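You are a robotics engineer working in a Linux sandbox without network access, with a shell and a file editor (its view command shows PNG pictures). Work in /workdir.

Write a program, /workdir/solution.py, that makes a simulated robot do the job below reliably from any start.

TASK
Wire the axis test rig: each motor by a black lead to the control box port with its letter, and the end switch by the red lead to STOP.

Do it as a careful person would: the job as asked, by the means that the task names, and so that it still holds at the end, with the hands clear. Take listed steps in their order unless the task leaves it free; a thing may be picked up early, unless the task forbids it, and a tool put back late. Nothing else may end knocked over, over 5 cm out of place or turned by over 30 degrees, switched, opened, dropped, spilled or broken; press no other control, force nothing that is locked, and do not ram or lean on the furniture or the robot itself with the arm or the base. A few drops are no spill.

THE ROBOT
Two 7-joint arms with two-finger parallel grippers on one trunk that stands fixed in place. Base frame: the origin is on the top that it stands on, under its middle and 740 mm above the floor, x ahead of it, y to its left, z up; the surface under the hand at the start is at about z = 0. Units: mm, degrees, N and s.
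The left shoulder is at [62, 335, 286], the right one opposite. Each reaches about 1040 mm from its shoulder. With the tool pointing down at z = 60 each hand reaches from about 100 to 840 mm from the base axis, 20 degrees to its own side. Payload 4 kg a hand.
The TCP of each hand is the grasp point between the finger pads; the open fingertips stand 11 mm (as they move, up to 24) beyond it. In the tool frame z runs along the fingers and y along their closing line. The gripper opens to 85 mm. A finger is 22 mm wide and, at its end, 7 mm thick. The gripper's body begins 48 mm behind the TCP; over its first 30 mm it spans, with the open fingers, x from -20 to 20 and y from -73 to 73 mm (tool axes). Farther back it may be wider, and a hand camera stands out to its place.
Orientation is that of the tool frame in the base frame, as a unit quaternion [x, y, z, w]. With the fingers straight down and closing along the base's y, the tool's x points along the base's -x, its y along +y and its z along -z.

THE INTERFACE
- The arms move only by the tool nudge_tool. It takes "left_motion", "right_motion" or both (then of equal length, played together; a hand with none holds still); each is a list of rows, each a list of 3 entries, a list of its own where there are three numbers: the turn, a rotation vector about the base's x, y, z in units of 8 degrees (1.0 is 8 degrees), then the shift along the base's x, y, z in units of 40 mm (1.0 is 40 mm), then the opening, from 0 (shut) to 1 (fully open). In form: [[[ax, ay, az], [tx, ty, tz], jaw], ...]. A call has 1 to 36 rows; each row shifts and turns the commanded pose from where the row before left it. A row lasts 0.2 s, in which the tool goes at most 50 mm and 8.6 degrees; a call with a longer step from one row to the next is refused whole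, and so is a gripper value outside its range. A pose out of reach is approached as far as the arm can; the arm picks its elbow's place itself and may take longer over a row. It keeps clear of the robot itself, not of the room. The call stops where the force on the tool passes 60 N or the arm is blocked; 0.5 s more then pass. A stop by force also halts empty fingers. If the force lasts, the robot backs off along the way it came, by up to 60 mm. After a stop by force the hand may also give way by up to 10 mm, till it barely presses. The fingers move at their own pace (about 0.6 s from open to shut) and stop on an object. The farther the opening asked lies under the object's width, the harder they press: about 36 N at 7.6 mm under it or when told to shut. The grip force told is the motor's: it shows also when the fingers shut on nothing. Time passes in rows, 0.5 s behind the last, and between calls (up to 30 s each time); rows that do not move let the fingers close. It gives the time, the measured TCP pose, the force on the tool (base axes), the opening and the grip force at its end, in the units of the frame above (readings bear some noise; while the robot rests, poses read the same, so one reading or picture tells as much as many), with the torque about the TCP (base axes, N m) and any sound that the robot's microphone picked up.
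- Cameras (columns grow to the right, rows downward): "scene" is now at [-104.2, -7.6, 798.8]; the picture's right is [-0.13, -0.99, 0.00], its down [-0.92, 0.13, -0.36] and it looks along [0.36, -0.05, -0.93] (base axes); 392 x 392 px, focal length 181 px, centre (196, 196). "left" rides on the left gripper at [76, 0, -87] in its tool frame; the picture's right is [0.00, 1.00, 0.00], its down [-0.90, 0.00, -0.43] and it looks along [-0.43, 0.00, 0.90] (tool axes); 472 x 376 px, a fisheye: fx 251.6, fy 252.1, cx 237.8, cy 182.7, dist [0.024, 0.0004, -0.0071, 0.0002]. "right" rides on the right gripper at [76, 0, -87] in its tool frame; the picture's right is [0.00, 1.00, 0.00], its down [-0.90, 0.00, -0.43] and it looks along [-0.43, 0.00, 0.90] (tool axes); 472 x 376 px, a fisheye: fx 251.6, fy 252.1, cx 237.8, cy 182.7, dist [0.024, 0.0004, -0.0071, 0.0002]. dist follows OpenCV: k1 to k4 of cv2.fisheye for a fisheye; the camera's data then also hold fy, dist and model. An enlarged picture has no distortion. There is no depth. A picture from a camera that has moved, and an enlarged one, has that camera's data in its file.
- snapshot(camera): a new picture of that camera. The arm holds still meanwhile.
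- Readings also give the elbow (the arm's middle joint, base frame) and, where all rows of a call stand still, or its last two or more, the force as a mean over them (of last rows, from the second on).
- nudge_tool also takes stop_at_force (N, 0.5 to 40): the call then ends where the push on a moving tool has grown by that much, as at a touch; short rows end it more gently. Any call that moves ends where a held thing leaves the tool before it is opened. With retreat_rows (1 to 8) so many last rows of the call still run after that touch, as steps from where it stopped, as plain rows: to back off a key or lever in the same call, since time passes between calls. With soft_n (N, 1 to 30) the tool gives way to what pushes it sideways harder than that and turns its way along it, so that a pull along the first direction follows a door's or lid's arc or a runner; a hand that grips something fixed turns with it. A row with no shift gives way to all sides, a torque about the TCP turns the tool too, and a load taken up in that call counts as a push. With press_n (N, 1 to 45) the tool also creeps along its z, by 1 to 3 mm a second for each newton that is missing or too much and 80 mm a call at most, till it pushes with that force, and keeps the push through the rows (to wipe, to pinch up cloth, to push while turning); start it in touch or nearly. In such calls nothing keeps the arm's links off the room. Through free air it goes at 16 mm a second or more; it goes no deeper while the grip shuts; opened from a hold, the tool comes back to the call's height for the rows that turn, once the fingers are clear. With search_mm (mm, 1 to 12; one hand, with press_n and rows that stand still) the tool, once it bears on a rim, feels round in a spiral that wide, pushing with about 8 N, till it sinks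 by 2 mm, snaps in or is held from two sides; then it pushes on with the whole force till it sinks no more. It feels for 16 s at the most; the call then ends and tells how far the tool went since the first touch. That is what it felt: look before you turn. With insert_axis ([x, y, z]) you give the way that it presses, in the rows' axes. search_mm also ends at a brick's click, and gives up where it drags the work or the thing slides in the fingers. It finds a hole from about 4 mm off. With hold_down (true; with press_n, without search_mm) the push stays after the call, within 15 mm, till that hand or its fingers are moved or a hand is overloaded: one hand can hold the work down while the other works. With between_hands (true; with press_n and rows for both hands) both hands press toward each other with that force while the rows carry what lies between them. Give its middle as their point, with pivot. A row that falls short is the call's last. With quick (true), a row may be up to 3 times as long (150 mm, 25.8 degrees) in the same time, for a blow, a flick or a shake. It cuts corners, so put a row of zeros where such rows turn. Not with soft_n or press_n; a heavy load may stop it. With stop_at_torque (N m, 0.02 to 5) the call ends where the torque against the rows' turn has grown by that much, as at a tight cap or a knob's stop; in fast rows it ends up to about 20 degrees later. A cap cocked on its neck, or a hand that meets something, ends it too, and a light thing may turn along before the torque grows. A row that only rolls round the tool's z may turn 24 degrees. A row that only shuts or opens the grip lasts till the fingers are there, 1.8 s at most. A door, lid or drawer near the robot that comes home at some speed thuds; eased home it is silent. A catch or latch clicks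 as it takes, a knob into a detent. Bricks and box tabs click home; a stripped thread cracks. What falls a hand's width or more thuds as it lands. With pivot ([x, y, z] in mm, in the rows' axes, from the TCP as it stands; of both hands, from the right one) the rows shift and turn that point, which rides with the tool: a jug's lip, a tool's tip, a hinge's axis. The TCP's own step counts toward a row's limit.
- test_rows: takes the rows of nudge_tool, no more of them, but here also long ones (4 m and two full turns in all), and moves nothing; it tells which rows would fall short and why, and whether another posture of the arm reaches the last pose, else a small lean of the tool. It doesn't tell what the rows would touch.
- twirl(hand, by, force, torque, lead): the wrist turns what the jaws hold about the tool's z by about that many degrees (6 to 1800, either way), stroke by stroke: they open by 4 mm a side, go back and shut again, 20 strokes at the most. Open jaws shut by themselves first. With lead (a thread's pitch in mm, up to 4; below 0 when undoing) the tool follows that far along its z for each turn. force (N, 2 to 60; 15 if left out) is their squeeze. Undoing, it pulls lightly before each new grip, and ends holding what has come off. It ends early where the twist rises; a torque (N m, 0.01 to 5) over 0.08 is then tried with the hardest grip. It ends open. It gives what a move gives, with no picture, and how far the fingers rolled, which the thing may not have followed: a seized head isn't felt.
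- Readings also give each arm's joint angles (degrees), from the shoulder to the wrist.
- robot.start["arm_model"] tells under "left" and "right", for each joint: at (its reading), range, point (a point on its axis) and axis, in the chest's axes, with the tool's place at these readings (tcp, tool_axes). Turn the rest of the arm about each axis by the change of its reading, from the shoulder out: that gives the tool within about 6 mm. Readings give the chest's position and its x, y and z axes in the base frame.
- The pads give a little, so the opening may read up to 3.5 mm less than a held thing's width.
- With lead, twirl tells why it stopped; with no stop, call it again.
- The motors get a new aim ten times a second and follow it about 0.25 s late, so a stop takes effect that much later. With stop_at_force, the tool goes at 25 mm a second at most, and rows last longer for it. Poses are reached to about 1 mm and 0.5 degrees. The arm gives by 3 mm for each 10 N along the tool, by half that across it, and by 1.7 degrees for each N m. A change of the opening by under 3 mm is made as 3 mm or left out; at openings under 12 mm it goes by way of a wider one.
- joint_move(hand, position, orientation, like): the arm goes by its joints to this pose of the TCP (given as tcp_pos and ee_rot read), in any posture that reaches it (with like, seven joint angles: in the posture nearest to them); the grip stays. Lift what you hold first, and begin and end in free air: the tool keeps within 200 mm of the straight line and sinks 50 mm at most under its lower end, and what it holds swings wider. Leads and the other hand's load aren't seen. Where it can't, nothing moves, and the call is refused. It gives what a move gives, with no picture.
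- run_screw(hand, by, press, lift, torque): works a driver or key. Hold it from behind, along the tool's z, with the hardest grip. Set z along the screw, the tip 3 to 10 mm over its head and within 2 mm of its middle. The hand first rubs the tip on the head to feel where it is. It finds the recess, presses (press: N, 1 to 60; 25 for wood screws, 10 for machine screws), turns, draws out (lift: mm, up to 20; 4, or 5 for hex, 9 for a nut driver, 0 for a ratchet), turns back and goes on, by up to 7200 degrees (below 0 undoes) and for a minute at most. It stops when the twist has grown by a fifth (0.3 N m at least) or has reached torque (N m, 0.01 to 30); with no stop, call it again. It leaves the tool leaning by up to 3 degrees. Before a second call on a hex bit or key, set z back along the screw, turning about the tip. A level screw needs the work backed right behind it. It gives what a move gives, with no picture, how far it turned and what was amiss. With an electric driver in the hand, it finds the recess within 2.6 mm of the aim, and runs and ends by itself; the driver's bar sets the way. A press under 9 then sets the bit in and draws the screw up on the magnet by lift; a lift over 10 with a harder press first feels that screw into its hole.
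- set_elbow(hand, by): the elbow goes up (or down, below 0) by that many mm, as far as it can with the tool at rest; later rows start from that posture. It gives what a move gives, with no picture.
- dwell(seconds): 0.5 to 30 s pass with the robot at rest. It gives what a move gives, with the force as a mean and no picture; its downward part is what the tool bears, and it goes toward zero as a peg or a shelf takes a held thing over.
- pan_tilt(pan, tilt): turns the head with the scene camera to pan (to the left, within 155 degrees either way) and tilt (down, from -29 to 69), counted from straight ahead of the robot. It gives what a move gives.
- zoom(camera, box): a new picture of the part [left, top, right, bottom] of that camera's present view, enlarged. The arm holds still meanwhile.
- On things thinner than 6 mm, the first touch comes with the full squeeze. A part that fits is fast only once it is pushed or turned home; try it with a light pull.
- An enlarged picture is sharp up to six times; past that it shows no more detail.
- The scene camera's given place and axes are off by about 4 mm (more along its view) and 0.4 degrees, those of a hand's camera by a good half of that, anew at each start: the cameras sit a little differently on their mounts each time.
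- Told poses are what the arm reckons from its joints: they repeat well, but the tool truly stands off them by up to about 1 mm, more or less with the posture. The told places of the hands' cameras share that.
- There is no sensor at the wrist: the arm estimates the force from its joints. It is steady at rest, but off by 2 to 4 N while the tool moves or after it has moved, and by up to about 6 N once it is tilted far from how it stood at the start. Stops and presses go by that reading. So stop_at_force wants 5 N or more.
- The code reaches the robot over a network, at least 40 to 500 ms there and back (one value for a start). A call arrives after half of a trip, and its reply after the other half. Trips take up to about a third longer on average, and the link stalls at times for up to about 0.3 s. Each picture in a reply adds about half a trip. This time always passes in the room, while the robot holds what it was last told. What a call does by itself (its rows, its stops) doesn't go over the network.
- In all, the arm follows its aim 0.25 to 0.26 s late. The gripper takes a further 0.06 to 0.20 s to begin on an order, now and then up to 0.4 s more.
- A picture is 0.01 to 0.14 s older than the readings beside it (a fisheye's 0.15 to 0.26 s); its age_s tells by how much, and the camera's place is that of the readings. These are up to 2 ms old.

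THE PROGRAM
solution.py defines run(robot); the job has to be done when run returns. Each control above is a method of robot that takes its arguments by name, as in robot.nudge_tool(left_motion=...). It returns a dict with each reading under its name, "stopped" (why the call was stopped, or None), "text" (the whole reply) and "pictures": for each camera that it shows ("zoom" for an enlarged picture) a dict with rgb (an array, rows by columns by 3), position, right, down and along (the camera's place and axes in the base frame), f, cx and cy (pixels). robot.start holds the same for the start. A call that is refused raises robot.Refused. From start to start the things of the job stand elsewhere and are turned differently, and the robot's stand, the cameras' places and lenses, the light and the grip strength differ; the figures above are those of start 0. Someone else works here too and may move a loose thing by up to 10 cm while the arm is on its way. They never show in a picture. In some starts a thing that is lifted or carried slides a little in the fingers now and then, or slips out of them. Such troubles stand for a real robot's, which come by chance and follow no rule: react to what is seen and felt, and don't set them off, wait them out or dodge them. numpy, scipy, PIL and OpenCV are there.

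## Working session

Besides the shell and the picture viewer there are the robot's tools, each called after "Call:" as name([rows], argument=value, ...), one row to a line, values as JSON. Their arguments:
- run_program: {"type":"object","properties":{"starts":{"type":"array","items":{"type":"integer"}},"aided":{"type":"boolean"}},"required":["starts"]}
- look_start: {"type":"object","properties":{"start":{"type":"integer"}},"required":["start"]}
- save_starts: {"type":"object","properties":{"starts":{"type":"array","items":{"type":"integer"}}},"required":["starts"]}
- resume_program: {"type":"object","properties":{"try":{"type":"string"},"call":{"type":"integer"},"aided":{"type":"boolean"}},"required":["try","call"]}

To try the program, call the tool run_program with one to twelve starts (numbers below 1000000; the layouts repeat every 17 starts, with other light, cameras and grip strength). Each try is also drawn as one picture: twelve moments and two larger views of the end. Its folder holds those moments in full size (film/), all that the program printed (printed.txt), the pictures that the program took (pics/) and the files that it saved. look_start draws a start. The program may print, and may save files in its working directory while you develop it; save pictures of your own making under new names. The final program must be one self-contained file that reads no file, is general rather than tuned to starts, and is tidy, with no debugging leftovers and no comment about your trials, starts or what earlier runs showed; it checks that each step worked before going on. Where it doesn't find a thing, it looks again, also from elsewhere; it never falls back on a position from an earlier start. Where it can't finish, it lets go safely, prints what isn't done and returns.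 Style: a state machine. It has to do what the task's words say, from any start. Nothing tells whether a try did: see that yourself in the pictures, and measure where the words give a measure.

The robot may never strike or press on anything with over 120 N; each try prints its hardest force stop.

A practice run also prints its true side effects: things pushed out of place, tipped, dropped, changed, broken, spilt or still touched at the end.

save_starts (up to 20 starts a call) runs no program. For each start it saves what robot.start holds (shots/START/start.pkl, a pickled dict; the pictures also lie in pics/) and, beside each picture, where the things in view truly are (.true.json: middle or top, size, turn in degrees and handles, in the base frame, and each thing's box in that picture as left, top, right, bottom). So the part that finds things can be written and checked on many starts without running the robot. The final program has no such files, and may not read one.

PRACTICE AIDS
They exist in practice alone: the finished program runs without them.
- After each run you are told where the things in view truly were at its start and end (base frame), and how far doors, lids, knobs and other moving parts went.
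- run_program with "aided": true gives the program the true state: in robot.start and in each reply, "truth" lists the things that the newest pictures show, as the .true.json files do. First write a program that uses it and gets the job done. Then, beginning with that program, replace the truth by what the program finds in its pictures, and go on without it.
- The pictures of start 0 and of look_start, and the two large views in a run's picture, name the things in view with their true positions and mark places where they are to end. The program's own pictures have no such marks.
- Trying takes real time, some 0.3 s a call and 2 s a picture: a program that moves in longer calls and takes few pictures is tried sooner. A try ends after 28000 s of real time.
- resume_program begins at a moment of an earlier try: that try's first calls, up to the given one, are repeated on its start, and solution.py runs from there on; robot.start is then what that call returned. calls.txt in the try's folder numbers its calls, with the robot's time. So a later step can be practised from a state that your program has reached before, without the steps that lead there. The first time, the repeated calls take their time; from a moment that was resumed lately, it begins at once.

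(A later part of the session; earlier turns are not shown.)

```bash
cd /workdir; wc -l src/*; sed -n 1,420p src/70_job.py
```

```text
    17 src/00_head.py
    67 src/10_geometry.py
    83 src/20_arm.py
   276 src/30_motion.py
   124 src/40_camera.py
    57 src/45_topview.py
   183 src/50_rig.py
   172 src/55_plug.py
   134 src/57_held.py
   253 src/60_plan.py
   116 src/65_table.py
    74 src/67_stray.py
   668 src/70_job.py
  2224 total


# ---------------------------------------------------------------- the job

MOST_SETBACKS = 24
MOST_ROUNDS = 13  # how often the work on one plug may be begun
MOST_MISSES = 5  # pushes at a socket, before the plug is laid down and taken anew
# Pushes (N), each with a twist of the plug (degrees); they are tried in turn until it snaps home.
PUSHES = ((18, 0), (25, 0), (25, 3), (25, -6), (25, 9), (25, -12), (25, 6), (32, 0), (39, 0), (45, 0))
GIVE = 0.15  # mm that the arm yields to each newton across the tool; along it, twice that
ON_RIM = 6.7  # a lightly pressed plug that stands higher than this has not found its slot
# How far a plug may have shifted and turned in the fingers since it was last seen.
UNMOVED, NUDGED, SLID = (0.3, 0.3, 0.3, 0.5, 0.5, 0.5), (2.5, 1.5, 2.5, 3, 8, 3), (8, 2, 8, 4, 40, 8)


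class Job:
    """The state machine: each state is a method that returns the next one."""

    def __init__(self, robot):
        self.robot = robot
        self.mover = Mover(robot)
        self.eyes = Eyes(robot, self.mover)
        self.rig = self.table = self.planner = None
        self.pairs = []  # ports with the sockets that they are to be wired to
        self.pair = ()  # the two in work
        self.target = self.anchor = None  # the socket to fill, and where the lead's other end is seated
        self.loose = []  # the plugs of the target's colour that lie about
        self.strangers = []  # those that lay there before the lead in work was laid out
        self.landing = None  # where that lead's free plug was laid
        self.hang = HANG  # how far that plug hung below the other
        self.sights = None  # the pictures of a search, once there has been one in this round
        self.pick = self.grip = self.pulled = self.posture = self.way = self.seat = None
        self.phantoms = []  # what looked like a plug from afar but not from near
        self.shunned = []  # places where picking went wrong, and with which hand
        self.setbacks = self.stuck = 0
        self.rounds = self.failures = self.doubts = self.misses = self.sweeps = self.pulls = 0  # with the plug in work
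        self.crumpled = CRUMPLED  # lowered with each try at straightening its lead
        self.chance = np.random.default_rng(0)

    def run(self):
        state = self.find_rig
        while state and self.setbacks <= MOST_SETBACKS and self.rounds <= MOST_ROUNDS:
            dbg("STATE", state.__name__)
            try:
                state = state()
            except (Setback, self.robot.Refused) as why:
                print(f"{state.__name__}: {why}")
                self.setbacks += 1
                self.failures += 1
                state = self.recover
        if state:
            self.give_up()
        undone = sum(not socket.filled for pair in self.pairs for socket in pair)
        print("All leads are wired." if self.pairs and not undone else
              f"Not done: {undone} plugs are not in their sockets." if self.pairs else
              "Not done: the rig and its letters could not be made out.")

    # -- looking

    def from_head(self):
        return [self.eyes.take("scene", tile, 240) for tile in TILES]

    def overview(self):
        for hand in HANDS:
            self.mover.park(hand)
        return self.from_head()

    def look_from(self, hand, target, radius, distance, yaw, lean):
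        """A hand's picture of a place, from as near to that direction as the arm can get; or None."""
        changes = np.array(list(itertools.product((0, 50), (0, -25, 25), (0, -15, 15), (0, -15, 15))))
        poses = np.array([view_pose(target, *(change + [distance, yaw, lean, 0])) for change in changes])
        try:
            self.mover.go_to_one(hand, poses[:, None], -np.abs(changes) @ (1 / np.array([200, 100, 50, 60])))
        except Setback:
            return None
        return self.eyes.take(hand, target, radius)

    def closer_overview(self):
        """Pictures of the table by the hands, which see behind what hides things from the head."""
        pictures = []
        for hand, spots in (("left", TILES[1:3] + TILES[5:]), ("right", TILES[:1] + TILES[3:5])):
            for spot in spots:
                spot = spot * [1, 0.7, 1] + [60, 0, 0]
                pictures.append(self.look_from(hand, spot, 260, 400, 50 * self.setbacks, 15))
            self.mover.park(hand)
        return [picture for picture in pictures if picture]

    def all_round(self, middle, distance, radius=150):
        """Pictures of a place by the head and by both hands."""
        pictures = [self.eyes.take("scene", middle, radius + 20)]
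        for hand in HANDS:
            for yaw, lean in ((90, 20), (0, -5), (270, 20), (180, 0)):
                pictures.append(self.look_from(hand, middle, radius, distance, yaw + 10 * self.setbacks, lean))
            self.mover.park(hand)
        return [picture for picture in pictures if picture]

    def find_rig(self):
        """Finds the rig, measures its sockets from all round and reads the letters."""
        for look in (self.overview, self.closer_overview):
            T, red_port = find_box(look())
            if T is not None:
                break
        else:
            raise Setback("the control box is not to be seen")
        rig = Rig(T, red_port)
        self.mover.things = [rig.body]
        pictures = self.all_round(apply(T, (0, 0, 55)), 330 if self.rig else 230)
        if self.rig:
            self.rig.pose = T
            self.rig.calibrate(pictures, {}, 12)
            return self.look_over
        if not (rig.calibrate(pictures, self.eyes.fixes, 18) and rig.find_parts(pictures)
                and rig.calibrate(pictures, self.eyes.fixes, 4)):
            raise Setback("the rig's sockets are not all to be seen")
        self.pairs = rig.pairs(pictures)
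        if not self.pairs:
            raise Setback("the letters are not legible")
        self.rig, rig.bare = rig, (pictures, rig.pose)
        dbg("RIG", rig.pose[:3, 3], [(a.spot, b.spot) for a, b in self.pairs], self.eyes.fixes)
        return self.survey

    def survey(self):
        """Makes sure that the rig stands where it stood."""
        pictures = self.overview()
        T, _ = find_box(pictures)
        dbg("BOX", T is not None and ((T - self.rig.pose)[:2, 3], turn_between(T, self.rig.pose)[2]))
        show(pictures[3:5] if self.rig.pose[1, 3] < 0 else pictures[4:6])
        if T is not None and not self.rig.stands_at(T):
            return self.find_rig
        return self.look_over(pictures)

    def look_over(self, pictures=None):
        """Looks over the table and chooses the next socket."""
        pictures = pictures or self.overview()
        self.mover.things, self.stuck = [self.rig.body], 0
        self.table = Table(pictures, self.rig, self.mover)
        open_pairs = [pair for pair in self.pairs if not all(socket.filled for socket in pair)]
        if self.mover.pops or not open_pairs:
            return self.inspect
        if sum(socket.filled for socket in self.pair) != 1:
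            self.pair = max(open_pairs, key=lambda pair: any(socket.filled for socket in pair))
            self.landing = self.rig.at(min(self.pair, key=lambda socket: socket.filled))[:3, 3]
        self.target, other = sorted(self.pair, key=lambda socket: socket.filled)
        self.rounds += 1
        socket = self.rig.at(self.target)
        if other.filled:
            reach = max(min(TETHER, self.hang + 45) - 8 * self.failures, norm(self.target.spot - other.spot) + 20, 190)
            self.anchor, drops = Anchor(apply(self.rig.at(other), (BODY + BOOT + 10) * UP), reach), [(0, None)]
        else:
            self.anchor, drops = None, self.table.drops(socket, HANG)
        self.planner = Planner(self.mover, socket, self.anchor, drops)
        self.loose, self.sights = self.table.plugs(self.target.colour), None
        dbg("TARGET", self.target.spot, drops)
        return self.choose

    def search(self):
        """Looks for the plugs again, from close by."""
        self.sights = self.closer_overview() if self.anchor is None else self.all_round(self.anchor.point, 330, 250)
        self.loose = Table(self.sights, self.rig, self.mover).plugs(self.target.colour)
        return self.choose

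    def inspect(self):
        """Looks whether every plug is still in its socket."""
        pictures = self.all_round(apply(self.rig.pose, (0, 0, 55)), 330)
        show(pictures)
        emptied, self.mover.pops = self.rig.emptied(pictures, self.mover.pops), 0
        for socket in emptied:
            socket.filled = False
        if emptied:
            raise Setback("a plug has come out of its socket")
        return None if all(socket.filled for pair in self.pairs for socket in pair) else self.look_over

    # -- picking

    def candidates(self):
        """The loose plugs that would do for the target."""
        dbg("PLUGS", [(p.middle[:2].round().tolist(), round(float(p.score), 2)) for p in self.loose])
        plugs = [plug for plug in self.loose if plug.score > 0.8 or not any(map(plug.lies_like, self.phantoms))]
        if self.anchor is None:
            count = sum(socket.colour == self.target.colour and not socket.filled
                        for pair in self.pairs for socket in pair)
            return plugs[:count + 1]
        new = [plug for plug in plugs if norm(plug.middle - self.anchor.point) < 330
               and norm(plug.middle - self.landing) < 200 and not any(map(plug.lies_like, self.strangers))]
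        return sorted(new, key=lambda plug: norm(plug.middle - self.landing) - 200 * plug.score)[:1]

    def tries(self, plug, hands=HANDS):
        """How often picking has gone wrong where this plug lies."""
        return sum(norm(plug.middle - place) < 20 and hand in hands for place, hand in self.shunned)

    def plan_pick(self, hand, plug, by_front, tries):
        """After several failures the plug is first laid elsewhere."""
        return None if by_front and tries % 5 > 2 else self.planner.pick(hand, plug, by_front, tries)

    def choose(self):
        """Chooses a plug, a hand and a grasp; a plug that shows less clearly has to wait."""
        plugs = self.candidates()
        tries = min(map(self.tries, plugs), default=0)
        if tries > 1 and not self.sights:
            return self.search
        if tries > 3 and tries % 2 == 0 and self.anchor:
            return self.fetch
        for clear, by_front in itertools.product((True, False), repeat=2):
            picks = [self.plan_pick(hand, set_down(plug, plug.middle + UP), by_front, self.tries(plug))
                     for plug in plugs if (plug.score - 0.04 * self.tries(plug) > 0.7) == clear for hand in HANDS]
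            picks = [pick for pick in picks if pick]
            if picks:
                self.pick = max(picks, key=lambda pick: (
                    pick.worth + 4 * pick.plug.score - self.table.crowding(pick.plug)
                    - self.tries(pick.plug) - self.tries(pick.plug, [pick.hand]) / 2))
                dbg("PICK", self.pick.hand, self.pick.plug.middle, self.pick.worth, by_front)
                return self.measure
        return self.search if not self.sights else self.fetch if self.anchor else self.find_none

    def find_none(self):
        """Forgets what was ruled out, so that the next round looks at everything again."""
        self.rounds += 1
        self.phantoms.clear()
        self.shunned += [(plug.middle, None) for plug in self.loose]
        raise Setback(f"no {self.target.colour} plug is to be had")

    def look_closely(self, hand, plug, tries):
        """The plug as a hand sees it from where it stands and from aside; None if there is no plug."""
        mover, over = self.mover, self.mover.tool(hand)
        pictures = [self.eyes.take(hand, plug.middle, 60)]
        shifts = np.array([100 * heading(a) + rise * UP for a in range(0, 360, 30) for rise in (20, 60)])
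        sides = np.array([blend(over, moved(over, shift), 3) for shift in shifts])
        _, ease = mover.try_out(hand, sides)
        sight = unit((sides[:, -1] @ CAMERA_IN_TOOL)[:, :3, 3] - plug.middle)
        worth = np.minimum(ease, 0.4) + sight[:, 2] - 2 * sight @ unit(pictures[0].eye - plug.middle)
        worth += np.abs(shifts @ over[:3, 1]) / 500 - np.maximum(shifts @ over[:3, 0], 0) / 100
        worth += 0.3 * tries * self.chance.random(len(sides))
        worth -= 2 * (box_distance(*self.rig.body, sides[:, -1, :3, 3] * [1, 1, 0]) < 20)
        guard = GUARD if box_distance(*self.rig.body, plug.middle) < 60 else None
        mover.attempt(hand, sides[np.argmax(worth + 9 * (ease > 0))], guard=guard)
        pictures.append(self.eyes.take(hand, plug.middle, 60))
        mover.follow(hand, [over], guard=guard)
        first = spot_plug(pictures[0], plug)
        second = first and spot_plug(pictures[1], first)
        found = second and measure_plug(pictures, [first, second])
        dbg("FIT lying", found and (found.score, found.pose[:3].T.ravel()))
        show(pictures, found)
        return found if found and found.score > 0.45 else None

    def measure(self):
        """Looks at the chosen plug from two sides and plans the grasp anew."""
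        hand, tries = self.pick.hand, self.tries(self.pick.plug)
        self.shunned.append((self.pick.plug.middle, hand))
        self.mover.reach(hand, pick_path(self.pick.grasp, self.anchor)[0], self.pick.posture)
        plug = self.look_closely(hand, self.pick.plug, tries)
        if not plug:
            self.phantoms.append(self.pick.plug)
            raise Setback("there is no plug where one was seen")
        if plug.score < 0.55:
            raise Setback("the plug's outline is unclear")
        self.pick = (self.pick.by_front and self.plan_pick(hand, plug, True, tries)
                     or self.plan_pick(hand, plug, False, tries))
        if not self.pick:
            raise Setback("the plug lies awkwardly for this hand")
        return self.pick_up

    def fetch(self):
        """Grabs a stray plug from straight above, to lay it on the table."""
        mover = self.mover
        strays = [(plug.score - 0.03 * self.tries(plug), plug)
                  for plug in find_strays(self.sights, self.table, self.target.colour, self.anchor.point)
                  if all(norm((plug.middle - other.middle)[:2]) > 15 for other in self.strangers)]
        dbg("STRAYS", [(p.middle, round(float(s), 2)) for s, p in strays])
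        score, plug = max(strays, key=lambda stray: stray[0], default=(0, None))
        if score < 0.48:
            return self.find_none
        worth, poses, openings = map(np.array, zip(*grabs(plug, self.rig)))
        worth += 0.3 * self.tries(plug) * self.chance.random(len(worth))
        paths = np.array([[moved(T, UP * (z - T[2, 3])) for z in (220, max(T[2, 3], 90))] for T in poses])
        hand = max(HANDS, key=lambda hand: (mover.postures(hand, paths)[2] + worth).max() - self.tries(plug, [hand]))
        self.shunned.append((plug.middle, hand))
        k = mover.go_to_one(hand, paths, worth)
        mover.set_jaw(hand, openings[k])
        if not mover.attempt(hand, [moved(poses[k], -UP * min(4, plug.middle[2] - 4))], 3, 5):
            mover.attempt(hand, [moved(mover.tool(hand), UP * (FINGERTIP + 2 - finger_reach(openings[k])))])
        mover.set_jaw(hand, 0)
        dbg("GRAB", plug.middle, plug.pose[:3, 2], worth[k], mover.tool(hand)[:3, 3], mover.width(hand))
        if not THICK - 2.5 < mover.width(hand) < BODY + TONGUE:
            raise Setback("the fingers missed the stray plug")
        grip = Grip(hand, plug.colour, inv(mover.tool(hand)) @ plug.pose, 0, ASLANT)
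        mover.attempt(hand, [moved(poses[k], UP * max(60, 130 - poses[k, 2, 3]))], 4, GUARD)
        if mover.now["stopped"]:
            raise Setback("what the fingers have grabbed does not come up")
        self.grip = grip
        self.check_grip()
        return self.lay_down

    def pick_up(self):
        mover, hand, plug = self.mover, self.pick.hand, self.pick.plug
        path = pick_path(self.pick.grasp, self.anchor)
        mover.reach(hand, path[0], self.pick.posture)
        if not mover.in_reach(hand, route(path)):
            raise Setback("the arm can't get down to the plug")
        pictures = [self.eyes.take(hand, plug.middle, 40)]
        fresh = fit_plug(pictures, plug.colour, plug.pose, (0.5, 3, 3, 1, 1, 1), 5)
        dbg("FIT again", fresh.score, fresh.middle - plug.middle)
        if fresh.score < 0.5:
            raise Setback("the plug has been moved")
        grasp = moved(self.pick.grasp, (fresh.middle - plug.middle) * [1, 1, 0])
        grip = lying_grip(hand, fresh, grasp)
        mover.set_jaw(hand, opening_for(fresh, grasp))
        mover.follow(hand, [grasp @ step((0, 0, -18))], 10, GUARD)
        if not mover.attempt(hand, [grasp], 5, GUARD) and norm((mover.tool(hand) - grasp)[:3, 3]) > 2.5:
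            raise Setback("the fingers came down on something")
        mover.set_jaw(hand, 0)
        grip.roll = 90 * (mover.width(hand) < (WIDE[plug.colour] + THICK) / 2 + 0.3)
        if not -1.2 < mover.width(hand) - grip.width < (1.6 if self.pick.by_front else 5):
            raise Setback(f"the fingers closed to {mover.width(hand)} mm, not on the plug alone")
        self.grip = grip
        mover.follow(hand, path[2:], 25, GUARD)
        self.check_grip()
        return self.present if self.pick.by_front else self.lay_down

    def check_grip(self):
        if self.mover.width(self.grip.hand) < THICK - 2.5:
            self.grip = None
            raise Setback("the plug slipped out of the fingers")

    def lay_down(self):
        """Lays the held plug on a free part of the table."""
        mover, hand = self.mover, self.grip.hand

        def plan():
            options = self.table.lay_corners(self.grip, mover.tool(hand), self.anchor)
            return mover.best_way(hand, options, (4, 12, 2, 3, 1),
                                  lambda paths: cord_worth(paths, self.grip.frame, self.anchor))

        try:
            corners = plan()
        except Setback:
            if mover.tool(hand)[2, 3] < HIGH - 20:
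                raise
            mover.unwind(hand)
            corners = plan()
        mover.follow(hand, corners[1:2], 5, 6)
        corners = corners[1:]
        mover.follow(hand, route(corners[:-1]), 30, GUARD)
        if self.grip.resting is ASLANT:
            self.stretch()
        mover.attempt(hand, corners[-1:], 5, 7)
        self.landing = (corners[-1] @ self.grip.frame)[:3, 3]
        self.grip = None
        self.let_go(hand)
        self.withdraw(hand)
        return self.survey

    def stretch(self):
        """Draws a stray plug's cord taut for a moment, or it would spring back to where it was."""
        mover, hand = self.mover, self.grip.hand
        tool, anchor = mover.tool(hand), self.anchor.point
        away = unit((tool[:3, 3] - anchor) * [1, 1, 0])
        ends = [anchor + apply(step(turn=(0, 0, a)), (CORD + 20) * away) + 40 * UP for a in (0, 25, -25, 50, -50)]
        mover.attempt(hand, [mover.freest(hand, [moved(tool, end - tool[:3, 3]) for end in ends])], 3, 6)
        dbg("STRETCH", norm(mover.tool(hand)[:3, 3] - anchor), mover.force(hand))
        mover.attempt(hand, [tool], 15)

    def let_go(self, hand, way=step((0, 0, -60))):
        """Opens the fingers a little and draws them back."""
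        mover = self.mover
        mover.set_jaw(hand, max(mover.width(hand), 28))
        ways = [way] + [step((x, y, -40)) for x in (0, 25, -20) for y in (0, -4, 4)]
        mover.attempt(hand, [mover.freest(hand, mover.tool(hand) @ np.array(ways))], 10, GUARD)

    # -- straightening

    def size_up(self):
        """Finds out how far the lead hangs down, by watching what moves along with the hand."""
        mover, grip = self.mover, self.grip
        tool = mover.tool(grip.hand)
        shifts = [length * heading(SIDE[grip.hand] * a) for length in (130, 90) for a in (90, -90, 60, -60, 120, -120)]
        aside = mover.freest(grip.hand, [moved(tool, shift) for shift in shifts])
        behind = -60 * unit(tool[:3, 0] * [1, 1, 0])
        points = [(T @ grip.frame)[:3, 3] + behind for T in (tool, aside)]
        pictures = []
        for goal in (aside, tool):
            pictures.append(self.eyes.take("scene", np.mean(points, axis=0) - 140 * UP, 270))
            mover.follow(grip.hand, [goal], 20, GUARD)
        self.check_grip()
        hang = measure_hang(pictures, points, grip.colour)
        dbg_hang(hang, pictures, points)
        self.hang = np.clip(hang - 15, 170, HANG) if hang else HANG
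        return self.trail if (hang or 150) < self.crumpled else self.hand_over

    def trail(self):
        """Trails a crumpled lead onto the table, where the other hand can pinch it."""
        mover, grip = self.mover, self.grip
        self.crumpled -= 25
        options = self.table.trail_corners(grip, mover.tool(grip.hand), 110)
        corners = mover.best_way(grip.hand, options, (12, 2, 2, 3), lambda paths: 0)
        mover.follow(grip.hand, route(corners[:-1]), 25, GUARD)
        self.check_grip()
        self.landing, self.pulled, self.pulls = (corners[-3] @ grip.frame)[:3, 3] * [1, 1, 0], corners[-1], 0
        return self.pinch

    def pinch(self):
        """Takes hold of the trailed lead, as near to its far end as there is room."""
        mover, helper = self.mover, OTHER[self.grip.hand]
        self.pulls += 1
        for yaw in np.roll((0, 180, 90, 270), 1 - self.pulls):
            picture = self.look_from(helper, self.landing, 150, 260, yaw, 0)
            options = self.table.pinches(picture, self.landing, self.grip) if picture else []
            show_pinches(picture, options)
            if options:
                break
        else:
            raise Setback("the trailed lead is not to be seen")
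        paths = np.array([[moved(T, 70 * UP), moved(T, 35 * UP), T] for _, T in options])
        mover.set_jaw(helper, 32)
        k = mover.go_to_one(helper, paths, 3 * np.array([worth for worth, _ in options]))
        mover.follow(helper, [moved(paths[k, -1], 20 * UP)], 10, GUARD)
        mover.attempt(helper, [moved(paths[k, -1], -2 * UP)], 2.5, 5)
        mover.set_jaw(helper, 0)
        dbg("PINCH", k, options[k][0], mover.tool(helper)[:3, 3], mover.width(helper))
        return self.pull
```

```bash
cd /workdir; sed -n 421,900p src/70_job.py
```

```text
    def pull(self):
        """Draws the cord taut. Once the whole of it has been, lifts the lead to lay it down anew."""
        mover, hand, helper = self.mover, self.grip.hand, OTHER[self.grip.hand]
        taut = 0
        if mover.width(helper) > 1.2:
            mover.attempt(hand, [self.pulled], 4, 7)
            self.landing = mover.tool(helper)[:3, 3] * [1, 1, 0]
            cord = (mover.tool(hand) @ self.grip.frame)[:3, 3] - self.landing
            taut = norm(cord) if mover.now["stopped"] else np.inf
            dbg("PULLED", norm(cord), taut)
            mover.attempt(hand, [moved(mover.tool(hand), -25 * unit(cord))], 10)
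        self.let_go(helper)
        self.withdraw(helper)
        self.check_grip()
        if taut < 290 and self.pulls < 4:
            return self.pinch
        mover.park(helper)
        tool = mover.tool(hand)
        lifts = [moved(tool, UP * (HIGH - tool[2, 3]) - [0, SIDE[hand] * back, 0]) for back in (100, 200, 0)]
        mover.follow(hand, [mover.freest(hand, lifts)], 25, GUARD)
        self.check_grip()
        return self.lay_down

    # -- handing over

    def present(self):
        """Holds the plug out to where the other hand can get behind it."""
        mover, giver = self.mover, self.grip.hand
        for _, _, way, self.posture in self.planner.meetings(self.grip, mover.joints(giver), mover.tool(giver)[None]):
            if mover.in_reach(giver, np.concatenate([way, way[-1:] @ RETREAT])):
                mover.follow(giver, way, 30, GUARD)
                self.check_grip()
                return self.size_up if self.anchor is None else self.hand_over
        raise Setback("the hands can't meet")

    def see_held(self, *cameras):
        """Measures how the plug sits in the fingers, as the first camera has it.

        One camera alone tells less than two did. Then the old pose stands while it fits nearly as well,
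        and at first also where a cord hides the plug."""
        self.mover.rest()
        self.check_grip()
        grip = self.grip
        tool = self.mover.tool(grip.hand)
        pictures = [self.eyes.take(camera, apply(tool @ grip.frame, (0, 0, -6)), 35) for camera in cameras]
        fits = [fit_held(pictures, grip.colour, grip.roll, tool @ grip.frame, spread)
                for spread in (UNMOVED, NUDGED, SLID)]
        scores = np.array([score for _, score in fits]) + (0, 0.02, 0)
        if len(cameras) == 1:
            scores += np.r_[0.13, -0.15 * (scores[1:] < 0.63)]
        frame, score = fits[scores.argmax()][0], scores.max()
        dbg("FIT held", cameras, (100 * scores).round(), (inv(tool @ grip.frame) @ frame)[:3, 3], turn_between(np.eye(4), inv(tool @ grip.frame) @ frame))
        show_held(pictures, grip, frame, score)
        if score < 0.38 + 0.12 * len(cameras) - 0.03 * min(self.doubts, 4):
            if len(cameras) > 1 or self.misses > 1:
                self.doubts += 1
                raise Setback("the plug is not to be made out in the fingers")
        else:
            grip.frame = inv(tool) @ frame

    def hand_over(self):
        mover, grip = self.mover, self.grip
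        giver, taker = grip.hand, OTHER[grip.hand]
        mover.set_jaw(taker, 38)
        mover.reach(taker, mover.tool(giver) @ grip.frame @ TAKEN @ BACKED, self.posture)
        self.see_held(taker, giver)
        covered = -apply(inv(grip.frame), [(-11, 0, FINGERTIP), (-11, 0, FINGERTIP - 16)])[:, 2].min()
        pitch = grip.frame[2, 2]
        dbg("COVERED", covered, pitch)
        if not (2 < covered < 11.5 and -0.6 < pitch < 0.5):
            raise Setback("the plug has slid too far in the fingers")
        tool = mover.tool(giver)
        held = tool @ grip.frame
        axis = held[:3, 2] - max(pitch - 0.17, 0) * tool[:3, 2]
        tips = apply(held, (0, 0, -covered - 2.5))
        take = pose(tips, axis, np.cross(tool[:3, 1], axis)) @ step((0, 0, -FINGERTIP))
        mover.follow(taker, [take @ BACKED, take @ step((0, 0, -15))], 20, GUARD)
        mover.follow(taker, [take], 5, GUARD)
        mover.set_jaw(taker, 0)
        if abs(mover.width(taker) - mover.width(giver)) > 1.5:
            raise Setback(f"the fingers closed to {mover.width(taker)} mm, not on the plug alone")
        self.grip = rear_grip(taker, grip.colour, inv(take) @ held, grip.roll)
        self.let_go(giver, RETREAT)
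        self.see_held(taker, giver)
        self.let_go(giver)
        mover.park(giver)
        return self.carry

    # -- plugging in

    def carry(self):
        mover, hand = self.mover, self.grip.hand
        if self.anchor is None:
            self.strangers = self.loose + Table(self.from_head(), self.rig, mover).plugs(self.grip.colour)
            self.planner.drops = self.table.drops(self.rig.at(self.target), self.hang) + [
                (worth - 0.6, drop) for worth, drop in self.planner.drops]
        for way, drop in self.planner.carries(hand, mover.tool(hand), self.grip.plug)[:10]:
            if mover.in_reach(hand, np.concatenate([way, moved(way[-1:], -HOVER * UP)])):
                self.way = way
                mover.follow(hand, way, 25, GUARD)
                if self.anchor is None:
                    self.landing = drop * [1, 1, 0]
                    dbg("DROP", drop)
                self.misses = self.sweeps = 0
                return self.aim_plug
        raise Setback("the arm can't take the plug to the socket")

    def aim_plug(self):
        """Lines the plug up with the slot, as the hand's own camera sees both."""
        hand = self.grip.hand
        self.see_held(hand)
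        socket = self.rig.at(self.target)
        picture = self.eyes.take(hand, socket[:3, 3], 40)
        pixel = find_slot(picture, socket, self.target.colour, 11)
        dbg("SLOTSCORE", slot_scores(picture, socket, self.target.colour, (2, 2))[0].max())
        if pixel is not None:
            ray = picture.ray(pixel)
            found = picture.eye + ray * (socket[2, 3] - picture.eye[2]) / ray[2]
            dbg("SLOT", found - socket[:3, 3])
            socket[:3, 3] = found
        show([picture] * (pixel is None))
        hover = min(hover_poses(socket, self.grip.plug), key=lambda T: norm(turn_between(T, self.mover.tool(hand))))
        self.seat = moved(hover, -HOVER * UP)
        return self.sweep if pixel is None and self.sweeps < 2 + 2 * self.misses else self.insert

    def sweep(self):
        """Wipes the plug's tip across the socket, to push aside a cord that lies on it."""
        mover, hand = self.mover, self.grip.hand
        way = 21 * self.seat[:3, :3] @ heading((0, 180, 90, 270)[self.sweeps % 4] + 45 * (self.sweeps // 4))
        self.sweeps += 1
        low = moved(self.seat, (TONGUE + 1.5) * UP)
        mover.follow(hand, [moved(low, 20 * UP - way)], 10, GUARD)
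        mover.attempt(hand, [moved(low, -way), moved(low, way)], 4, 5)
        mover.follow(hand, [moved(mover.tool(hand), 20 * UP), moved(self.seat, HOVER * UP)], 10, GUARD)
        return self.aim_plug

    def press(self, force, shift=(0, 0, 0), twist=0, **options):
        """Presses the held plug down, with a shift sideways and a twist; gives how high it then stands."""
        hand = self.grip.hand
        count = max(4, abs(twist))
        rows = [[[0, 0, twist / 8 / count], [shift[0] / 40 / count, shift[1] / 40 / count, 0], 0]] * count
        if twist:
            options["pivot"] = (self.mover.tool(hand)[:3, :3] @ self.grip.frame[:3, 3]).tolist()
        self.mover.send(hand, rows + [[[0, 0, 0], [0, 0, 0], 0]] * 6, press_n=force, insert_axis=[0, 0, -1], **options)
        dbg("PUSH", force, twist, "search_mm" in options, (inv(self.seat) @ self.mover.tool(hand))[:3, 3], "snap" in self.mover.now["text"])
        return self.mover.tool(hand)[2, 3] - self.seat[2, 3]

    def insert(self):
        """Feels the plug into the slot and presses harder and harder until it snaps home.

        Under the push the arm also gives sideways, which would cock the plug; that is steered out.
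        A plug that sticks all the same is twisted a little to and fro."""
        mover, hand = self.mover, self.grip.hand
        start = moved(self.seat, (TONGUE + 4) * UP)
        mover.follow(hand, [start], 10, GUARD)
        mover.settle(hand, start)
        mover.rest()
        idle, snaps = mover.force(hand), mover.snaps
        dbg("START", (inv(self.seat) @ mover.tool(hand))[:3, 3], turn_between(self.seat, mover.tool(hand)))
        mover.attempt(hand, [self.seat], 5, 6)
        dbg("TOUCH", (inv(self.seat) @ mover.tool(hand))[:3, 3])
        foot = mover.tool(hand)
        height = self.press(12)
        if mover.snaps == snaps and height > ON_RIM:
            height = self.press(18, search_mm=3.5)
            foot = mover.tool(hand)
        for push, twist in PUSHES:
            if mover.snaps > snaps or height < -3.5 or (push > 25 and height > min(ON_RIM - 2 + self.misses, ON_RIM)):
                break
            drift = (mover.tool(hand) - foot) @ self.grip.frame[:, 3] - GIVE * np.r_[mover.force(hand) - idle, 0]
            height = self.press(push, np.clip(-drift, -1.5, 1.5).tolist(), twist)
        for _ in range(4):
            load = (mover.force(hand) - idle)[2]
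            if load > 5:
                mover.send(hand, [[[0, 0, 0], [0, 0, 2 * GIVE * load / 40], 0]])
        if mover.snaps > snaps:
            return self.release
        if not mover.attempt(hand, [moved(self.seat, HOVER * UP)], 2.5, GUARD) and abs(height) < 2.5:
            mover.attempt(hand, [moved(self.seat, height * UP)], 2.5)
            return self.release
        self.misses += 1
        if self.misses >= MOST_MISSES or height < -3.5:
            raise Setback("the plug does not go in")
        return self.aim_plug

    def release(self):
        """Lets go of the seated plug and slips the hand sideways out of the cord's arch."""
        mover, hand = self.mover, self.grip.hand
        self.target.filled, self.grip, self.way = True, None, None
        self.shunned.clear()
        self.rounds, self.failures, self.doubts, self.crumpled = 0, 0, 0, CRUMPLED
        mover.set_jaw(hand, 28)
        aside, out = side_path(mover.tool(hand))
        away = 0 if self.anchor is None else 35 * unit((aside[:3, 3] - self.anchor.point) * [1, 1, 0])
        mover.attempt(hand, [aside, moved(out, away)], 4, 7)
        self.withdraw(hand)
        return self.survey

    def withdraw(self, hand):
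        """Raises a hand; where a cord holds it back, it yields, sinks a little and turns out of the loop."""
        mover = self.mover
        for turn, lean in ((80, 0), (0, 35), (-140, 0), (0, -35), (140, 0), (80, 0)):
            if mover.back_off(hand, 6):
                return
            pull = mover.force(hand) * [1, 1, 0]
            dbg("SNAG", mover.force(hand), pull @ mover.tool(hand)[:3, :3])
            mover.attempt(hand, [moved(mover.tool(hand), np.clip(6 * pull, -20, 20) - 30 * UP)], 5, 7)
            side = 1 if self.anchor is None else -np.sign(apply(inv(mover.tool(hand)), self.anchor.point)[1])
            mover.attempt(hand, [mover.tool(hand) @ step(turn=(side * lean, 0, side * turn))], 10, 7)
            ahead = -25 if pull @ mover.tool(hand)[:3, 0] < -2 else 40
            mover.attempt(hand, [mover.tool(hand) @ step((ahead, 0, 0))], 10, 7)
        raise Setback(f"the {hand} hand is caught in a cord")

    def clear_away(self, hand):
        if self.mover.jaw[hand] < 1:
            self.let_go(hand)
        self.withdraw(hand)
        self.mover.park(hand)

    def recover(self):
        """Gets the hands free after a setback. A plug that is still held is laid down, or else let go."""
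        mover = self.mover
        self.stuck += 1
        if self.grip and self.way is not None:
            mover.retrace(self.grip.hand, self.way)
        if self.grip and self.stuck > 3:
            tool = mover.tool(self.grip.hand)
            mover.attempt(self.grip.hand, [moved(tool, UP * min(0, 130 - tool[2, 3]))], 5, 6)
        if self.grip and (self.stuck > 3 or mover.width(self.grip.hand) < THICK - 2.5):
            self.grip = None
        self.way = None
        for hand in HANDS:
            if not (self.grip and self.grip.hand == hand):
                self.clear_away(hand)
        return self.lay_down if self.grip else self.survey if self.rig else self.find_rig

    def give_up(self):
        """Lays down what is held and takes the hands away."""
        with contextlib.suppress(Setback, self.robot.Refused):
            if self.recover() == self.lay_down:
                self.lay_down()
        for hand in HANDS:
            with contextlib.suppress(Setback, self.robot.Refused):
                self.clear_away(hand)


def run(robot):
    Job(robot).run()
```

```bash
cd /workdir; cat src/00_head.py src/60_plan.py src/65_table.py
```

```text
"""Wires the axis test rig."""
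import contextlib
import itertools
from dataclasses import dataclass

import cv2
import numpy as np
from numpy.linalg import inv, norm
from scipy import ndimage, optimize, sparse
from scipy.spatial.transform import Rotation

HANDS = ("left", "right")
SIDE = {"left": 1, "right": -1}
OTHER = {"left": "right", "right": "left"}
UP = np.array([0.0, 0.0, 1.0])



# ---------------------------------------------------------------- planning
# A lying plug is picked up by its front, from above, by the giver. The taker then grips its rear
# from behind, so that it can push the plug straight down. A plug's grip frame is its own frame,
# rolled so that y lies along the fingers' closing line.

FINGERTIP = 23.5  # beyond the TCP, at the openings used for plugs
TAKEN = step((0, 0, -32))  # the taker's tool in the grip frame
BACKED = step((0, 0, -60))  # from there to where the taker begins
RETREAT = step((20, 0, -40))  # the giver's way out
HOVER = 30.0  # a plug's front face over its socket, before it goes in
HIGH = 410.0  # a lead that is held by one plug at this height hangs clear of everything
HANG = 265.0  # how far the other plug hangs below it
CRUMPLED = 190.0  # a lead that hangs less than this is pulled straight
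TETHER = 240.0  # how far a plug may be carried from the seated one at its cord's other end


@dataclass
class Anchor:
    """Where the cord leaves a seated plug, and how far from there its other plug may go."""
    point: np.ndarray
    reach: float


@dataclass
class Grip:
    """A plug in a hand."""
    hand: str
    colour: str
    frame: np.ndarray  # the grip frame in the tool frame
    roll: float  # 0 if the fingers press on the narrow sides, 90 if on the wide ones
    resting: np.ndarray  # a tool pose in which the plug would rest on the table

    @property
    def plug(self):
        return self.frame @ step(turn=(0, 0, self.roll))

    @property
    def width(self):
        return THICK if self.roll else WIDE[self.colour]


@dataclass
class Pick:
    """A way to pick a plug up."""
    worth: float
    hand: str
    plug: Plug
    grasp: np.ndarray
    posture: np.ndarray  # over the grasp
    by_front: bool


def lying_grip(hand, plug, tool):
    """The grip that a hand at that pose would have on a lying plug."""
    level = pose(plug.pose[:3, 3], plug.pose[:3, 2], -tool[:3, 2])
    return Grip(hand, plug.colour, inv(tool) @ level, 90 * (abs(plug.pose[:3, 1] @ level[:3, 0]) > 0.707), tool)


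def rear_grip(hand, colour, frame, roll):
    """The grip of a hand that holds a plug from behind; it would lay the plug down leaning."""
    aslant = pose((0, 0, 0), heading(0) - 0.9 * UP, UP)
    return Grip(hand, colour, frame, roll, moved(aslant, UP * (4 - apply(aslant @ frame, (0, 0, TONGUE))[2])))


def opening_for(plug, tool):
    """How wide the fingers open to come down on a plug."""
    return np.abs(tool[:3, 1] @ plug.pose[:3, :3]) @ (THICK, WIDE[plug.colour], BODY) + 9


def grasps(plug, by_front, floor=1.3):
    """Tool poses for picking a plug up, with the fingertips that high at least, and how good each is.

    Only a grasp by the front leaves room for the other hand; the others serve to lay the plug elsewhere.
    The fingers lean toward a pair of faces: shut across its edges, a plug would jam."""
    level = pose(plug.pose[:3, 3], plug.pose[:3, 2], UP)
    twist = (np.degrees(np.arctan2(*plug.pose[:3, 0] @ level[:3, 1::-1])) + 90) % 180 - 90
    twist -= 90 * np.sign(twist) * (abs(twist) > 38)
    level = level @ step(turn=(0, 0, np.clip(twist, -28, 28)))
    shapes = (itertools.product((0,), (0, -9, 9, -17, 17), (0, -8, 8)) if by_front else
              itertools.product((0, 180, -20, 160, 20, 200), (0, -15, 15, -30, 30, -45, 45), (0, -14, 14, -28, 28)))
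    poses, worth = [], []
    for yaw, pitch, roll in shapes:
        T = (level @ pose((0, 0, -3 if by_front else -BODY / 2), (-1, 0, 0), (0, 0, 1))
             @ step(turn=(roll, pitch, 0)) @ step(turn=(0, 0, yaw)))
        T = T @ step((8 if by_front else 11 * T[2, 0], 0, -19.5))
        tips = [[x, side * (opening_for(plug, T) / 2 + 4), FINGERTIP] for x in (-10, 10) for side in (-1, 1)]
        short = max(0, floor - apply(T, tips)[:, 2].min())
        poses.append(T @ step((0, 0, -short)))
        worth.append(-abs(pitch) / 40 - abs(roll) / 15 - 0.7 * (yaw % 180 > 0) - (short / 5) ** 2)
    return np.array(poses), np.array(worth)


def pick_path(grasp, anchor):
    """Down to a grasp and up again: high with a free lead, a little with one that is plugged in."""
    over = grasp @ step((0, 0, -70))
    return [over, grasp, over, moved(over, UP * (HIGH - over[2, 3] if anchor is None else 10))]


def side_path(seat):
    """From a seated plug sideways out of its cord's arch."""
    return [seat @ step((28, 0, -18)), seat @ step((63, 0, -43))]


def meeting_poses(giver, anchor):
    """Grip frames at which a plug can change hands: it points aslant down, toward the giver's side."""
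    if anchor is None:
        spots = [(x, y, HIGH) for x in (280, 400, 520) for y in (-160, 0, 160)]
    else:
        spots = [anchor.point + anchor.reach * (away * heading(a) + rise * UP)
                 for away, rise in ((0.3, 0.6), (0.58, 0.48)) for a in range(0, 360, 45)]
    return np.array([pose(spot, heading(SIDE[giver] * yaw) - UP * np.tan(np.radians(dip)), UP)
                     for spot in spots for yaw in range(0, 181, 30) for dip in (35, 55)])


def cord_worth(paths, frame, anchor):
    """Below 0 where the cord would wind round a finger, and far below where it would be pulled."""
    if anchor is None:
        return np.zeros(len(paths))
    toward = anchor.point - apply(paths @ frame, [[0, 0, -BODY - BOOT]])[..., 0, :]
    span = norm(toward, axis=-1)
    local = (toward[..., None, :] @ paths[..., :3, :3])[..., 0, :]
    behind = local[..., 0] if frame[0, 2] < -0.5 else -local[..., 0]
    winding = np.abs(np.degrees(np.arctan2(local[..., 1], 25 + behind)))
    taut = span.max(1) > np.maximum(anchor.reach, span[:, 0] + 5)
    return -np.maximum(winding.max(1) - 60, 0) / 100 - 9 * taut


def carry_corners(start, hover, anchor, drop):
    """The taker's way to a socket. With a free lead it first goes to the drop, where the plug that hangs
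    behind the fingers touches the table, and lays the cord out from there."""
    if anchor is None:
        over = moved(hover, drop + 45 * hover[:3, 0] - hover[:3, 3])
        return [start, moved(over, UP * (HIGH - drop[2])), over, moved(hover, 10 * UP), hover]
    away = norm((hover[:3, 3] - anchor.point)[:2])
    rise = np.sqrt(max(0, (anchor.reach - 25) ** 2 - away ** 2)) + anchor.point[2]
    return [start, moved(hover, UP * np.clip(rise - hover[2, 3], 25, 110)), hover]


def drop_worth(hover, drop):
    """A lead is laid out best when it hangs on the side of the fingers that is away from the socket."""
    return 0 if drop is None else 0.25 * unit((hover[:3, 3] - drop)[:2]) @ hover[:2, 0]


def hover_poses(socket, plug):
    """The two tool poses that hold a plug, given in the tool frame, over a socket."""
    return np.array([socket @ pose(HOVER * UP, -UP, (way, 0, 0)) @ inv(plug) for way in (1, -1)])


class Planner:
    """Chooses grasps and handovers for a plug that is to go into a socket."""

    def __init__(self, mover, socket, anchor, drops):
        self.mover, self.socket, self.anchor, self.drops = mover, socket, anchor, drops
        self.parked = {hand: mover.balls(hand) for hand in HANDS}
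        self.known = {}

    def branches(self, hand, T):
        """The really different postures in which an arm can stand at a pose."""
        arm = self.mover.arms[hand]
        seeds = np.concatenate([self.mover.joints(hand), arm.seeds(T[None])[0]])
        q, miss = arm.solve(seeds, np.tile(T, (len(seeds), 1, 1)), 25)
        ease = self.mover.ease(hand, q, miss, self.parked[OTHER[hand]])
        kept = []
        for k in np.argsort(oddness(q) - ease):
            if ease[k] > 0 and all(np.abs(q[k] - other).max() > 1 for other in kept):
                kept.append(q[k])
        return kept[:3]

    def best_of(self, hand, trials, count):
        """Traces sets of paths, one to each meeting pose. Gives for each pose the best worth and trial,
        and the posture at the path's end."""
        best, which, last = np.full(count, -99.0), np.zeros(count, int), np.zeros((count, 7))
        for k, (q, paths, bonus) in enumerate(trials):
            end, ease = self.mover.trace(hand, np.tile(q, (count, 1)), paths, self.parked[OTHER[hand]])
            worth = ease + bonus - oddness(end)
            better = (ease > 0) & (worth > best)
            best[better], which[better], last[better] = worth[better], k, end[better]
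        return best, which, last

    def carries(self, hand, start, plug):
        """The ways from a pose to the socket that a hand may take, each with its drop, the best first."""
        hovers = hover_poses(self.socket, plug)
        options = [(carry_corners(start, hover, self.anchor, drop), long_way, drop,
                    bonus + drop_worth(hover, drop) - 0.3 * long_way)
                   for hover in hovers for bonus, drop in self.drops for long_way in (False, True)]
        ways = np.array([sketch(corners, (12, 2, 2, 2), long_way) for corners, long_way, _, _ in options])
        paths = np.concatenate([ways, moved(ways[:, -1:], -HOVER * UP)], 1)
        _, ease = self.mover.try_out(hand, paths)
        worth = ease + [bonus for *_, bonus in options] + cord_worth(ways, plug, self.anchor)
        return [(route(*options[k][:2]), options[k][2]) for k in np.argsort(-worth) if ease[k] > 0 and worth[k] > -5]

    def takings(self, taker, roll):
        """For each meeting pose: how well the taker gets from there to the socket, and its posture there."""
        if (taker, roll) not in self.known:
            starts = meeting_poses(OTHER[taker], self.anchor) @ TAKEN
            hovers = hover_poses(self.socket, inv(TAKEN) @ step(turn=(0, 0, roll)))
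            seats = moved(hovers, -HOVER * UP)
            postures = [self.branches(taker, seat) for seat in seats]
            for bonus, drop in self.drops:
                trials = []
                for hover, seat, branches in zip(hovers, seats, postures):
                    ways = np.array([sketch(carry_corners(T, hover, self.anchor, drop), (9, 2, 2, 2)) for T in starts])
                    paths = np.concatenate([np.tile(seat, (len(ways), 1, 1, 1)), ways[:, ::-1],
                                            (starts @ BACKED)[:, None]], 1)
                    worth = bonus + drop_worth(hover, drop) + cord_worth(ways, inv(TAKEN), self.anchor)
                    trials += [(q, paths, worth) for q in branches]
                worth, _, q = self.best_of(taker, trials, len(starts))
                self.known[taker, roll] = worth, q
                if np.mean(worth > -5) > 0.1:
                    break
        return self.known[taker, roll]

    def meetings(self, grip, postures, lead_in):
        """The handovers open to a giver that begins in one of these postures and first follows a path.

        Each is a worth, the giver's first posture, its way on from the path, and the taker's posture."""
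        giver, taker = grip.hand, OTHER[grip.hand]
        goals = meeting_poses(giver, self.anchor) @ inv(grip.frame)
        taking, taker_q = self.takings(taker, grip.roll)
        goals, taker_q, taking = (values[taking > -5] for values in (goals, taker_q, taking))
        if not len(goals):
            return []
        trials = []
        for long_way in (False, True):
            ways = np.array([sketch([lead_in[-1], T], (12,), long_way) for T in goals])
            paths = np.concatenate([np.tile(lead_in, (len(ways), 1, 1, 1)), ways,
                                    np.stack([goals @ RETREAT, goals], 1)], 1)
            trials += [(q, paths, cord_worth(ways, grip.frame, self.anchor) - 0.3 * long_way) for q in postures]
        giving, which, q = self.best_of(giver, trials, len(goals))
        apart = norm(self.mover.arms[giver].balls(q)[:, :, None] - self.mover.arms[taker].balls(taker_q)[:, None],
                     axis=-1) - RADII - RADII[:, None]
        over_things = np.max([box_distance(T, half + [0, 0, 500], goals[:, :3, 3]) < 20
                              for T, half in self.mover.things], axis=0)
        worth = np.where(apart.min((1, 2)) > 25, giving + taking - 0.4 * over_things, -99)
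        return [(worth[k], trials[which[k]][0], route([lead_in[-1], goals[k]], which[k] >= len(postures)), taker_q[k])
                for k in np.argsort(-worth)[:12] if worth[k] > -5]

    def pick(self, hand, plug, by_front, tries):
        """The best way for a hand to pick a plug up, or None.

        After failed tries the grasp is varied, and every other time the fingers stay over the cords."""
        poses, bonus = grasps(plug, by_front, (1.3, 4.5)[tries % 2])
        bonus += 0.3 * min(tries, 4) * np.random.default_rng(tries).random(len(bonus))
        paths = np.array([sketch(pick_path(T, self.anchor), (1, 1, 4)) for T in poses])
        begin, _, worth = self.mover.postures(hand, paths)
        for k in np.argsort(-worth - bonus + 99 * (worth <= 0))[:min(2, np.sum(worth > 0))]:
            if not by_front:
                return Pick(worth[k] + bonus[k], hand, plug, poses[k], begin[k], by_front)
            found = self.meetings(lying_grip(hand, plug, poses[k]), self.branches(hand, paths[k, 0]), paths[k])
            if found:
                return Pick(found[0][0] + bonus[k], hand, plug, poses[k], found[0][1], by_front)
        return None

# ---------------------------------------------------------------- the table

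TILES = [np.array([x, y, 0.0]) for x in (30, 430) for y in (-400, 0, 400)]
SPOTS = grid(step((370, 0, 0)), 240, 320, 40).reshape(-1, 3)


class Table:
    """What lies on the table round the rig, and where there is room."""

    def __init__(self, pictures, rig, mover):
        self.view = view = TopView(pictures, TABLE_MIDDLE + 8 * UP, TABLE_HALF, 1.5, [rig.body])
        self.rig, self.mover = rig, mover
        ground = np.log(cv2.medianBlur(view.rgb.astype(np.uint8), 45) + 8.0)
        off_rig = box_distance(*rig.body, view.points)
        mat = np.median(ground[(off_rig > 25) & (off_rig < 70) & view.seen], axis=0)
        small = np.abs(np.log(cv2.GaussianBlur(view.rgb, (0, 0), 1) + 8) - ground).max(-1) > 0.3
        foreign = (np.abs(ground - mat).max(-1) > 0.38) | ~view.seen
        self.litter = cv2.GaussianBlur(np.float32(small), (0, 0), 20 / view.pitch)
        self.margin = ndimage.distance_transform_edt(np.pad(~foreign, 1))[1:-1, 1:-1] * view.pitch

    def plugs(self, colour):
        return [plug for plug in find_plugs(self.view, colour) if plug.score > 0.45]

    def crowding(self, plug):
        """From 0 to 1: how much cord lies where the fingers would come down on a plug."""
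        points = apply(plug.pose, list(itertools.product([0], (-21, -17, -13, 13, 17, 21), range(-20, 21, 3))))
        cords = np.maximum(self.view.marks["black"], self.view.marks["red"])
        return min(1, 6 * self.view.at(cords, points).mean())

    def gap(self, points, berth=0):
        """How far points are from the mat's edge, and from a berth round where the robot stands."""
        robot = [box_distance(T, half, points + 30 * UP) - 40 for T, half in self.mover.post]
        robot += [norm((points - arm.column[0])[..., :2], axis=-1) - 80 for arm in self.mover.arms.values()]
        return np.minimum(np.minimum.reduce(robot) - berth, self.view.at(self.margin, points))

    def room(self, points):
        """Up to 0 for free spots that hands can work at; the lower, the more crowded or cramped."""
        gap = np.minimum(self.gap(points, 50), box_distance(*self.rig.body, points) - 25)
        return -np.maximum(50 - gap, 0) / 25 - 5 * self.view.at(self.litter, points)

    def drops(self, port, hang):
        """Where a hand might stand as the far plug of its lead touches the table, with worth, the best first."""
        options = list(itertools.product(range(-100, 101, 20), (0.62, 0.72, 0.82)))
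        ways = np.array([step(turn=(0, 0, a))[:3, :3] @ port[:3, 1] for a, _ in options])
        spots = port[:3, 3] * [1, 1, 0] + ways * [[far * (hang + 25)] for _, far in options]
        worth = self.room(spots) + 0.5 * self.room(spots + 25 * ways) + 0.3 * self.room(spots - 40 * ways)
        worth -= [abs(a) / 250 + 1.5 * (1 - far) for a, far in options]
        picks = np.array([[grasps(Plug("white", pose(spot + 6 * UP, way, UP)), True)[0][0]]
                          for spot, way in zip(spots, ways)])
        eases = np.array([self.mover.postures(hand, picks)[2] for hand in HANDS])
        worth += (eases.max(0) - 3) + 0.1 * (eases.min(0) > 0)
        return [(worth[k] - worth.max(), spots[k] + (hang + 25) * UP) for k in np.argsort(-worth)[:8]]

    def lay_corners(self, grip, start, anchor):
        """Ways to lay a held plug down with its lead behind it, and their worth."""
        resting = moved(grip.resting, -(grip.resting @ grip.frame)[:3, 3] * [1, 1, 0] + 1.5 * UP)
        ahead = unit(((resting @ grip.frame)[:3, 2] + 0.3 * resting[:3, 0]) * [1, 1, 0])
        turns = np.array([step(turn=(0, 0, a)) for a in range(0, 360, 30)])
        room_up = HIGH - start[2, 3] if anchor is None else anchor.reach - 40 - norm(start[:3, 3] - anchor.point)
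        risen = moved(start, UP * max(0, min(room_up, (HIGH if anchor is None else 190) - start[2, 3])))
        spots, turns = np.repeat(SPOTS, len(turns), 0), np.tile(turns, (len(SPOTS), 1, 1))
        ways = turns[:, :3, :3] @ ahead
        worth = self.room(spots) + self.room(spots + 60 * ways) / 2 - norm(spots - [400, 0, 0], axis=1) / 500
        if anchor is None:
            worth += sum(self.room(spots - back * ways) for back in (60, 120, 180)) / 3 + np.abs(ways[:, 1]) / 5
        else:
            away = (spots - anchor.point) * [1, 1, 0]
            worth += 2 * np.sum(unit(away) * ways, axis=1) - 99 * (norm(away, axis=1) > anchor.reach - 25)
            worth += norm(away, axis=1) / 100 + np.minimum(box_distance(*self.rig.body, spots), 130) / 60
        found = []
        for k in np.argsort(-worth)[:80]:
            down = moved(turns[k] @ resting, spots[k])
            over = moved(down, (HANG + 35) * UP - 170 * ways[k] if anchor is None else 130 * UP)
            above = moved(over, UP * max(0, risen[2, 3] - over[2, 3]))
            found.append((worth[k], [start, risen, above, over, moved(down, 25 * UP), down]))
        return found

    def trail_corners(self, grip, start, hang):
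        """Ways to trail a crumpled lead onto the table, with the hand leaning aside, and then to pull."""
        ways = np.array([heading(SIDE[grip.hand] * a) for a in range(50, 131, 20)])
        spots, ways = np.repeat(SPOTS, len(ways), 0), np.tile(ways, (len(SPOTS), 1))
        worth = sum(self.room(spots + along * ways) for along in (-50, 0, 50, 120))
        worth -= norm((spots - [420, 0, 0]) * [1, 0.6, 0], axis=1) / 300
        found = []
        for k in np.argsort(-worth)[:80]:
            low = pose(spots[k] + 90 * ways[k] + 45 * UP, ways[k] - 1.3 * UP, UP) @ inv(grip.frame)
            over = moved(low, max(hang - 30, 30) * UP - 100 * ways[k])
            found.append((worth[k], [start, moved(over, UP * (start - over)[2, 3]), over, low,
                                     moved(low, 290 * unit(ways[k] + 0.7 * UP))]))
        return found

    def pinches(self, picture, place, grip):
        """Tool poses that would pinch the trailed lead, and their worth: best are its far plug and far strands."""
        view = TopView([picture], place * [1, 1, 0] + 4 * UP, (130, 130), 1)
        cord = CORD_COLOUR[grip.colour]
        marks = view.marks[cord] * view.seen
        dy, dx = np.gradient(cv2.GaussianBlur(marks, (0, 0), 1))
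        xx, xy, yy = (cv2.GaussianBlur(part, (0, 0), 4) for part in (dx * dx, dx * dy, dy * dy))
        across, single = np.degrees(np.arctan2(2 * xy, xx - yy)) / 2, np.hypot(2 * xy, xx - yy) / (xx + yy + 1e-3)
        found = [(view.points[cell], heading(across[cell] + 90), 0.5 * single[cell])
                 for cell in peaks(cv2.GaussianBlur(marks, (0, 0), 1.5) * (1 + 0.1 * single), 9, 0.55)]
        found += [(plug.middle, plug.pose[:3, 2], 1.5 * plug.score) for plug in find_plugs(view, grip.colour)]
        before = cv2.dilate(np.max(list(self.view.marks.values()), axis=0), disc(7))
        holder = np.r_[self.mover.balls(grip.hand)[0], (self.mover.tool(grip.hand) @ grip.frame)[None, :3, 3]]
        options = []
        for point, along, worth in found:
            hidden = norm(np.cross(unit(point - picture.eye), holder - picture.eye), axis=1) < np.r_[RADII + 5, 28]
            on_mat = self.view.at(self.margin, point[None])[0] > 5 and box_distance(*self.rig.body, point) > 20
            if on_mat and norm((point - place)[:2]) < 125 and not hidden.any():
                worth += norm((point - holder[-1])[:2]) / 100 - 3 * self.view.at(before, point[None])[0]
                options.append((worth, pose(point * [1, 1, 0], -UP, along)))
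        return [(worth - abs(turn) / 100 - abs(lean) / 50,
                 T @ step(turn=(0, 0, turn + flip)) @ step(turn=(0, lean, 0)) @ step((0, 0, -FINGERTIP - abs(lean) / 7)))
                for worth, T in sorted(options, key=lambda option: -option[0])[:12]
                for turn, flip, lean in itertools.product((0, -35, 35), (0, 180), (0, -18, 18))]
```

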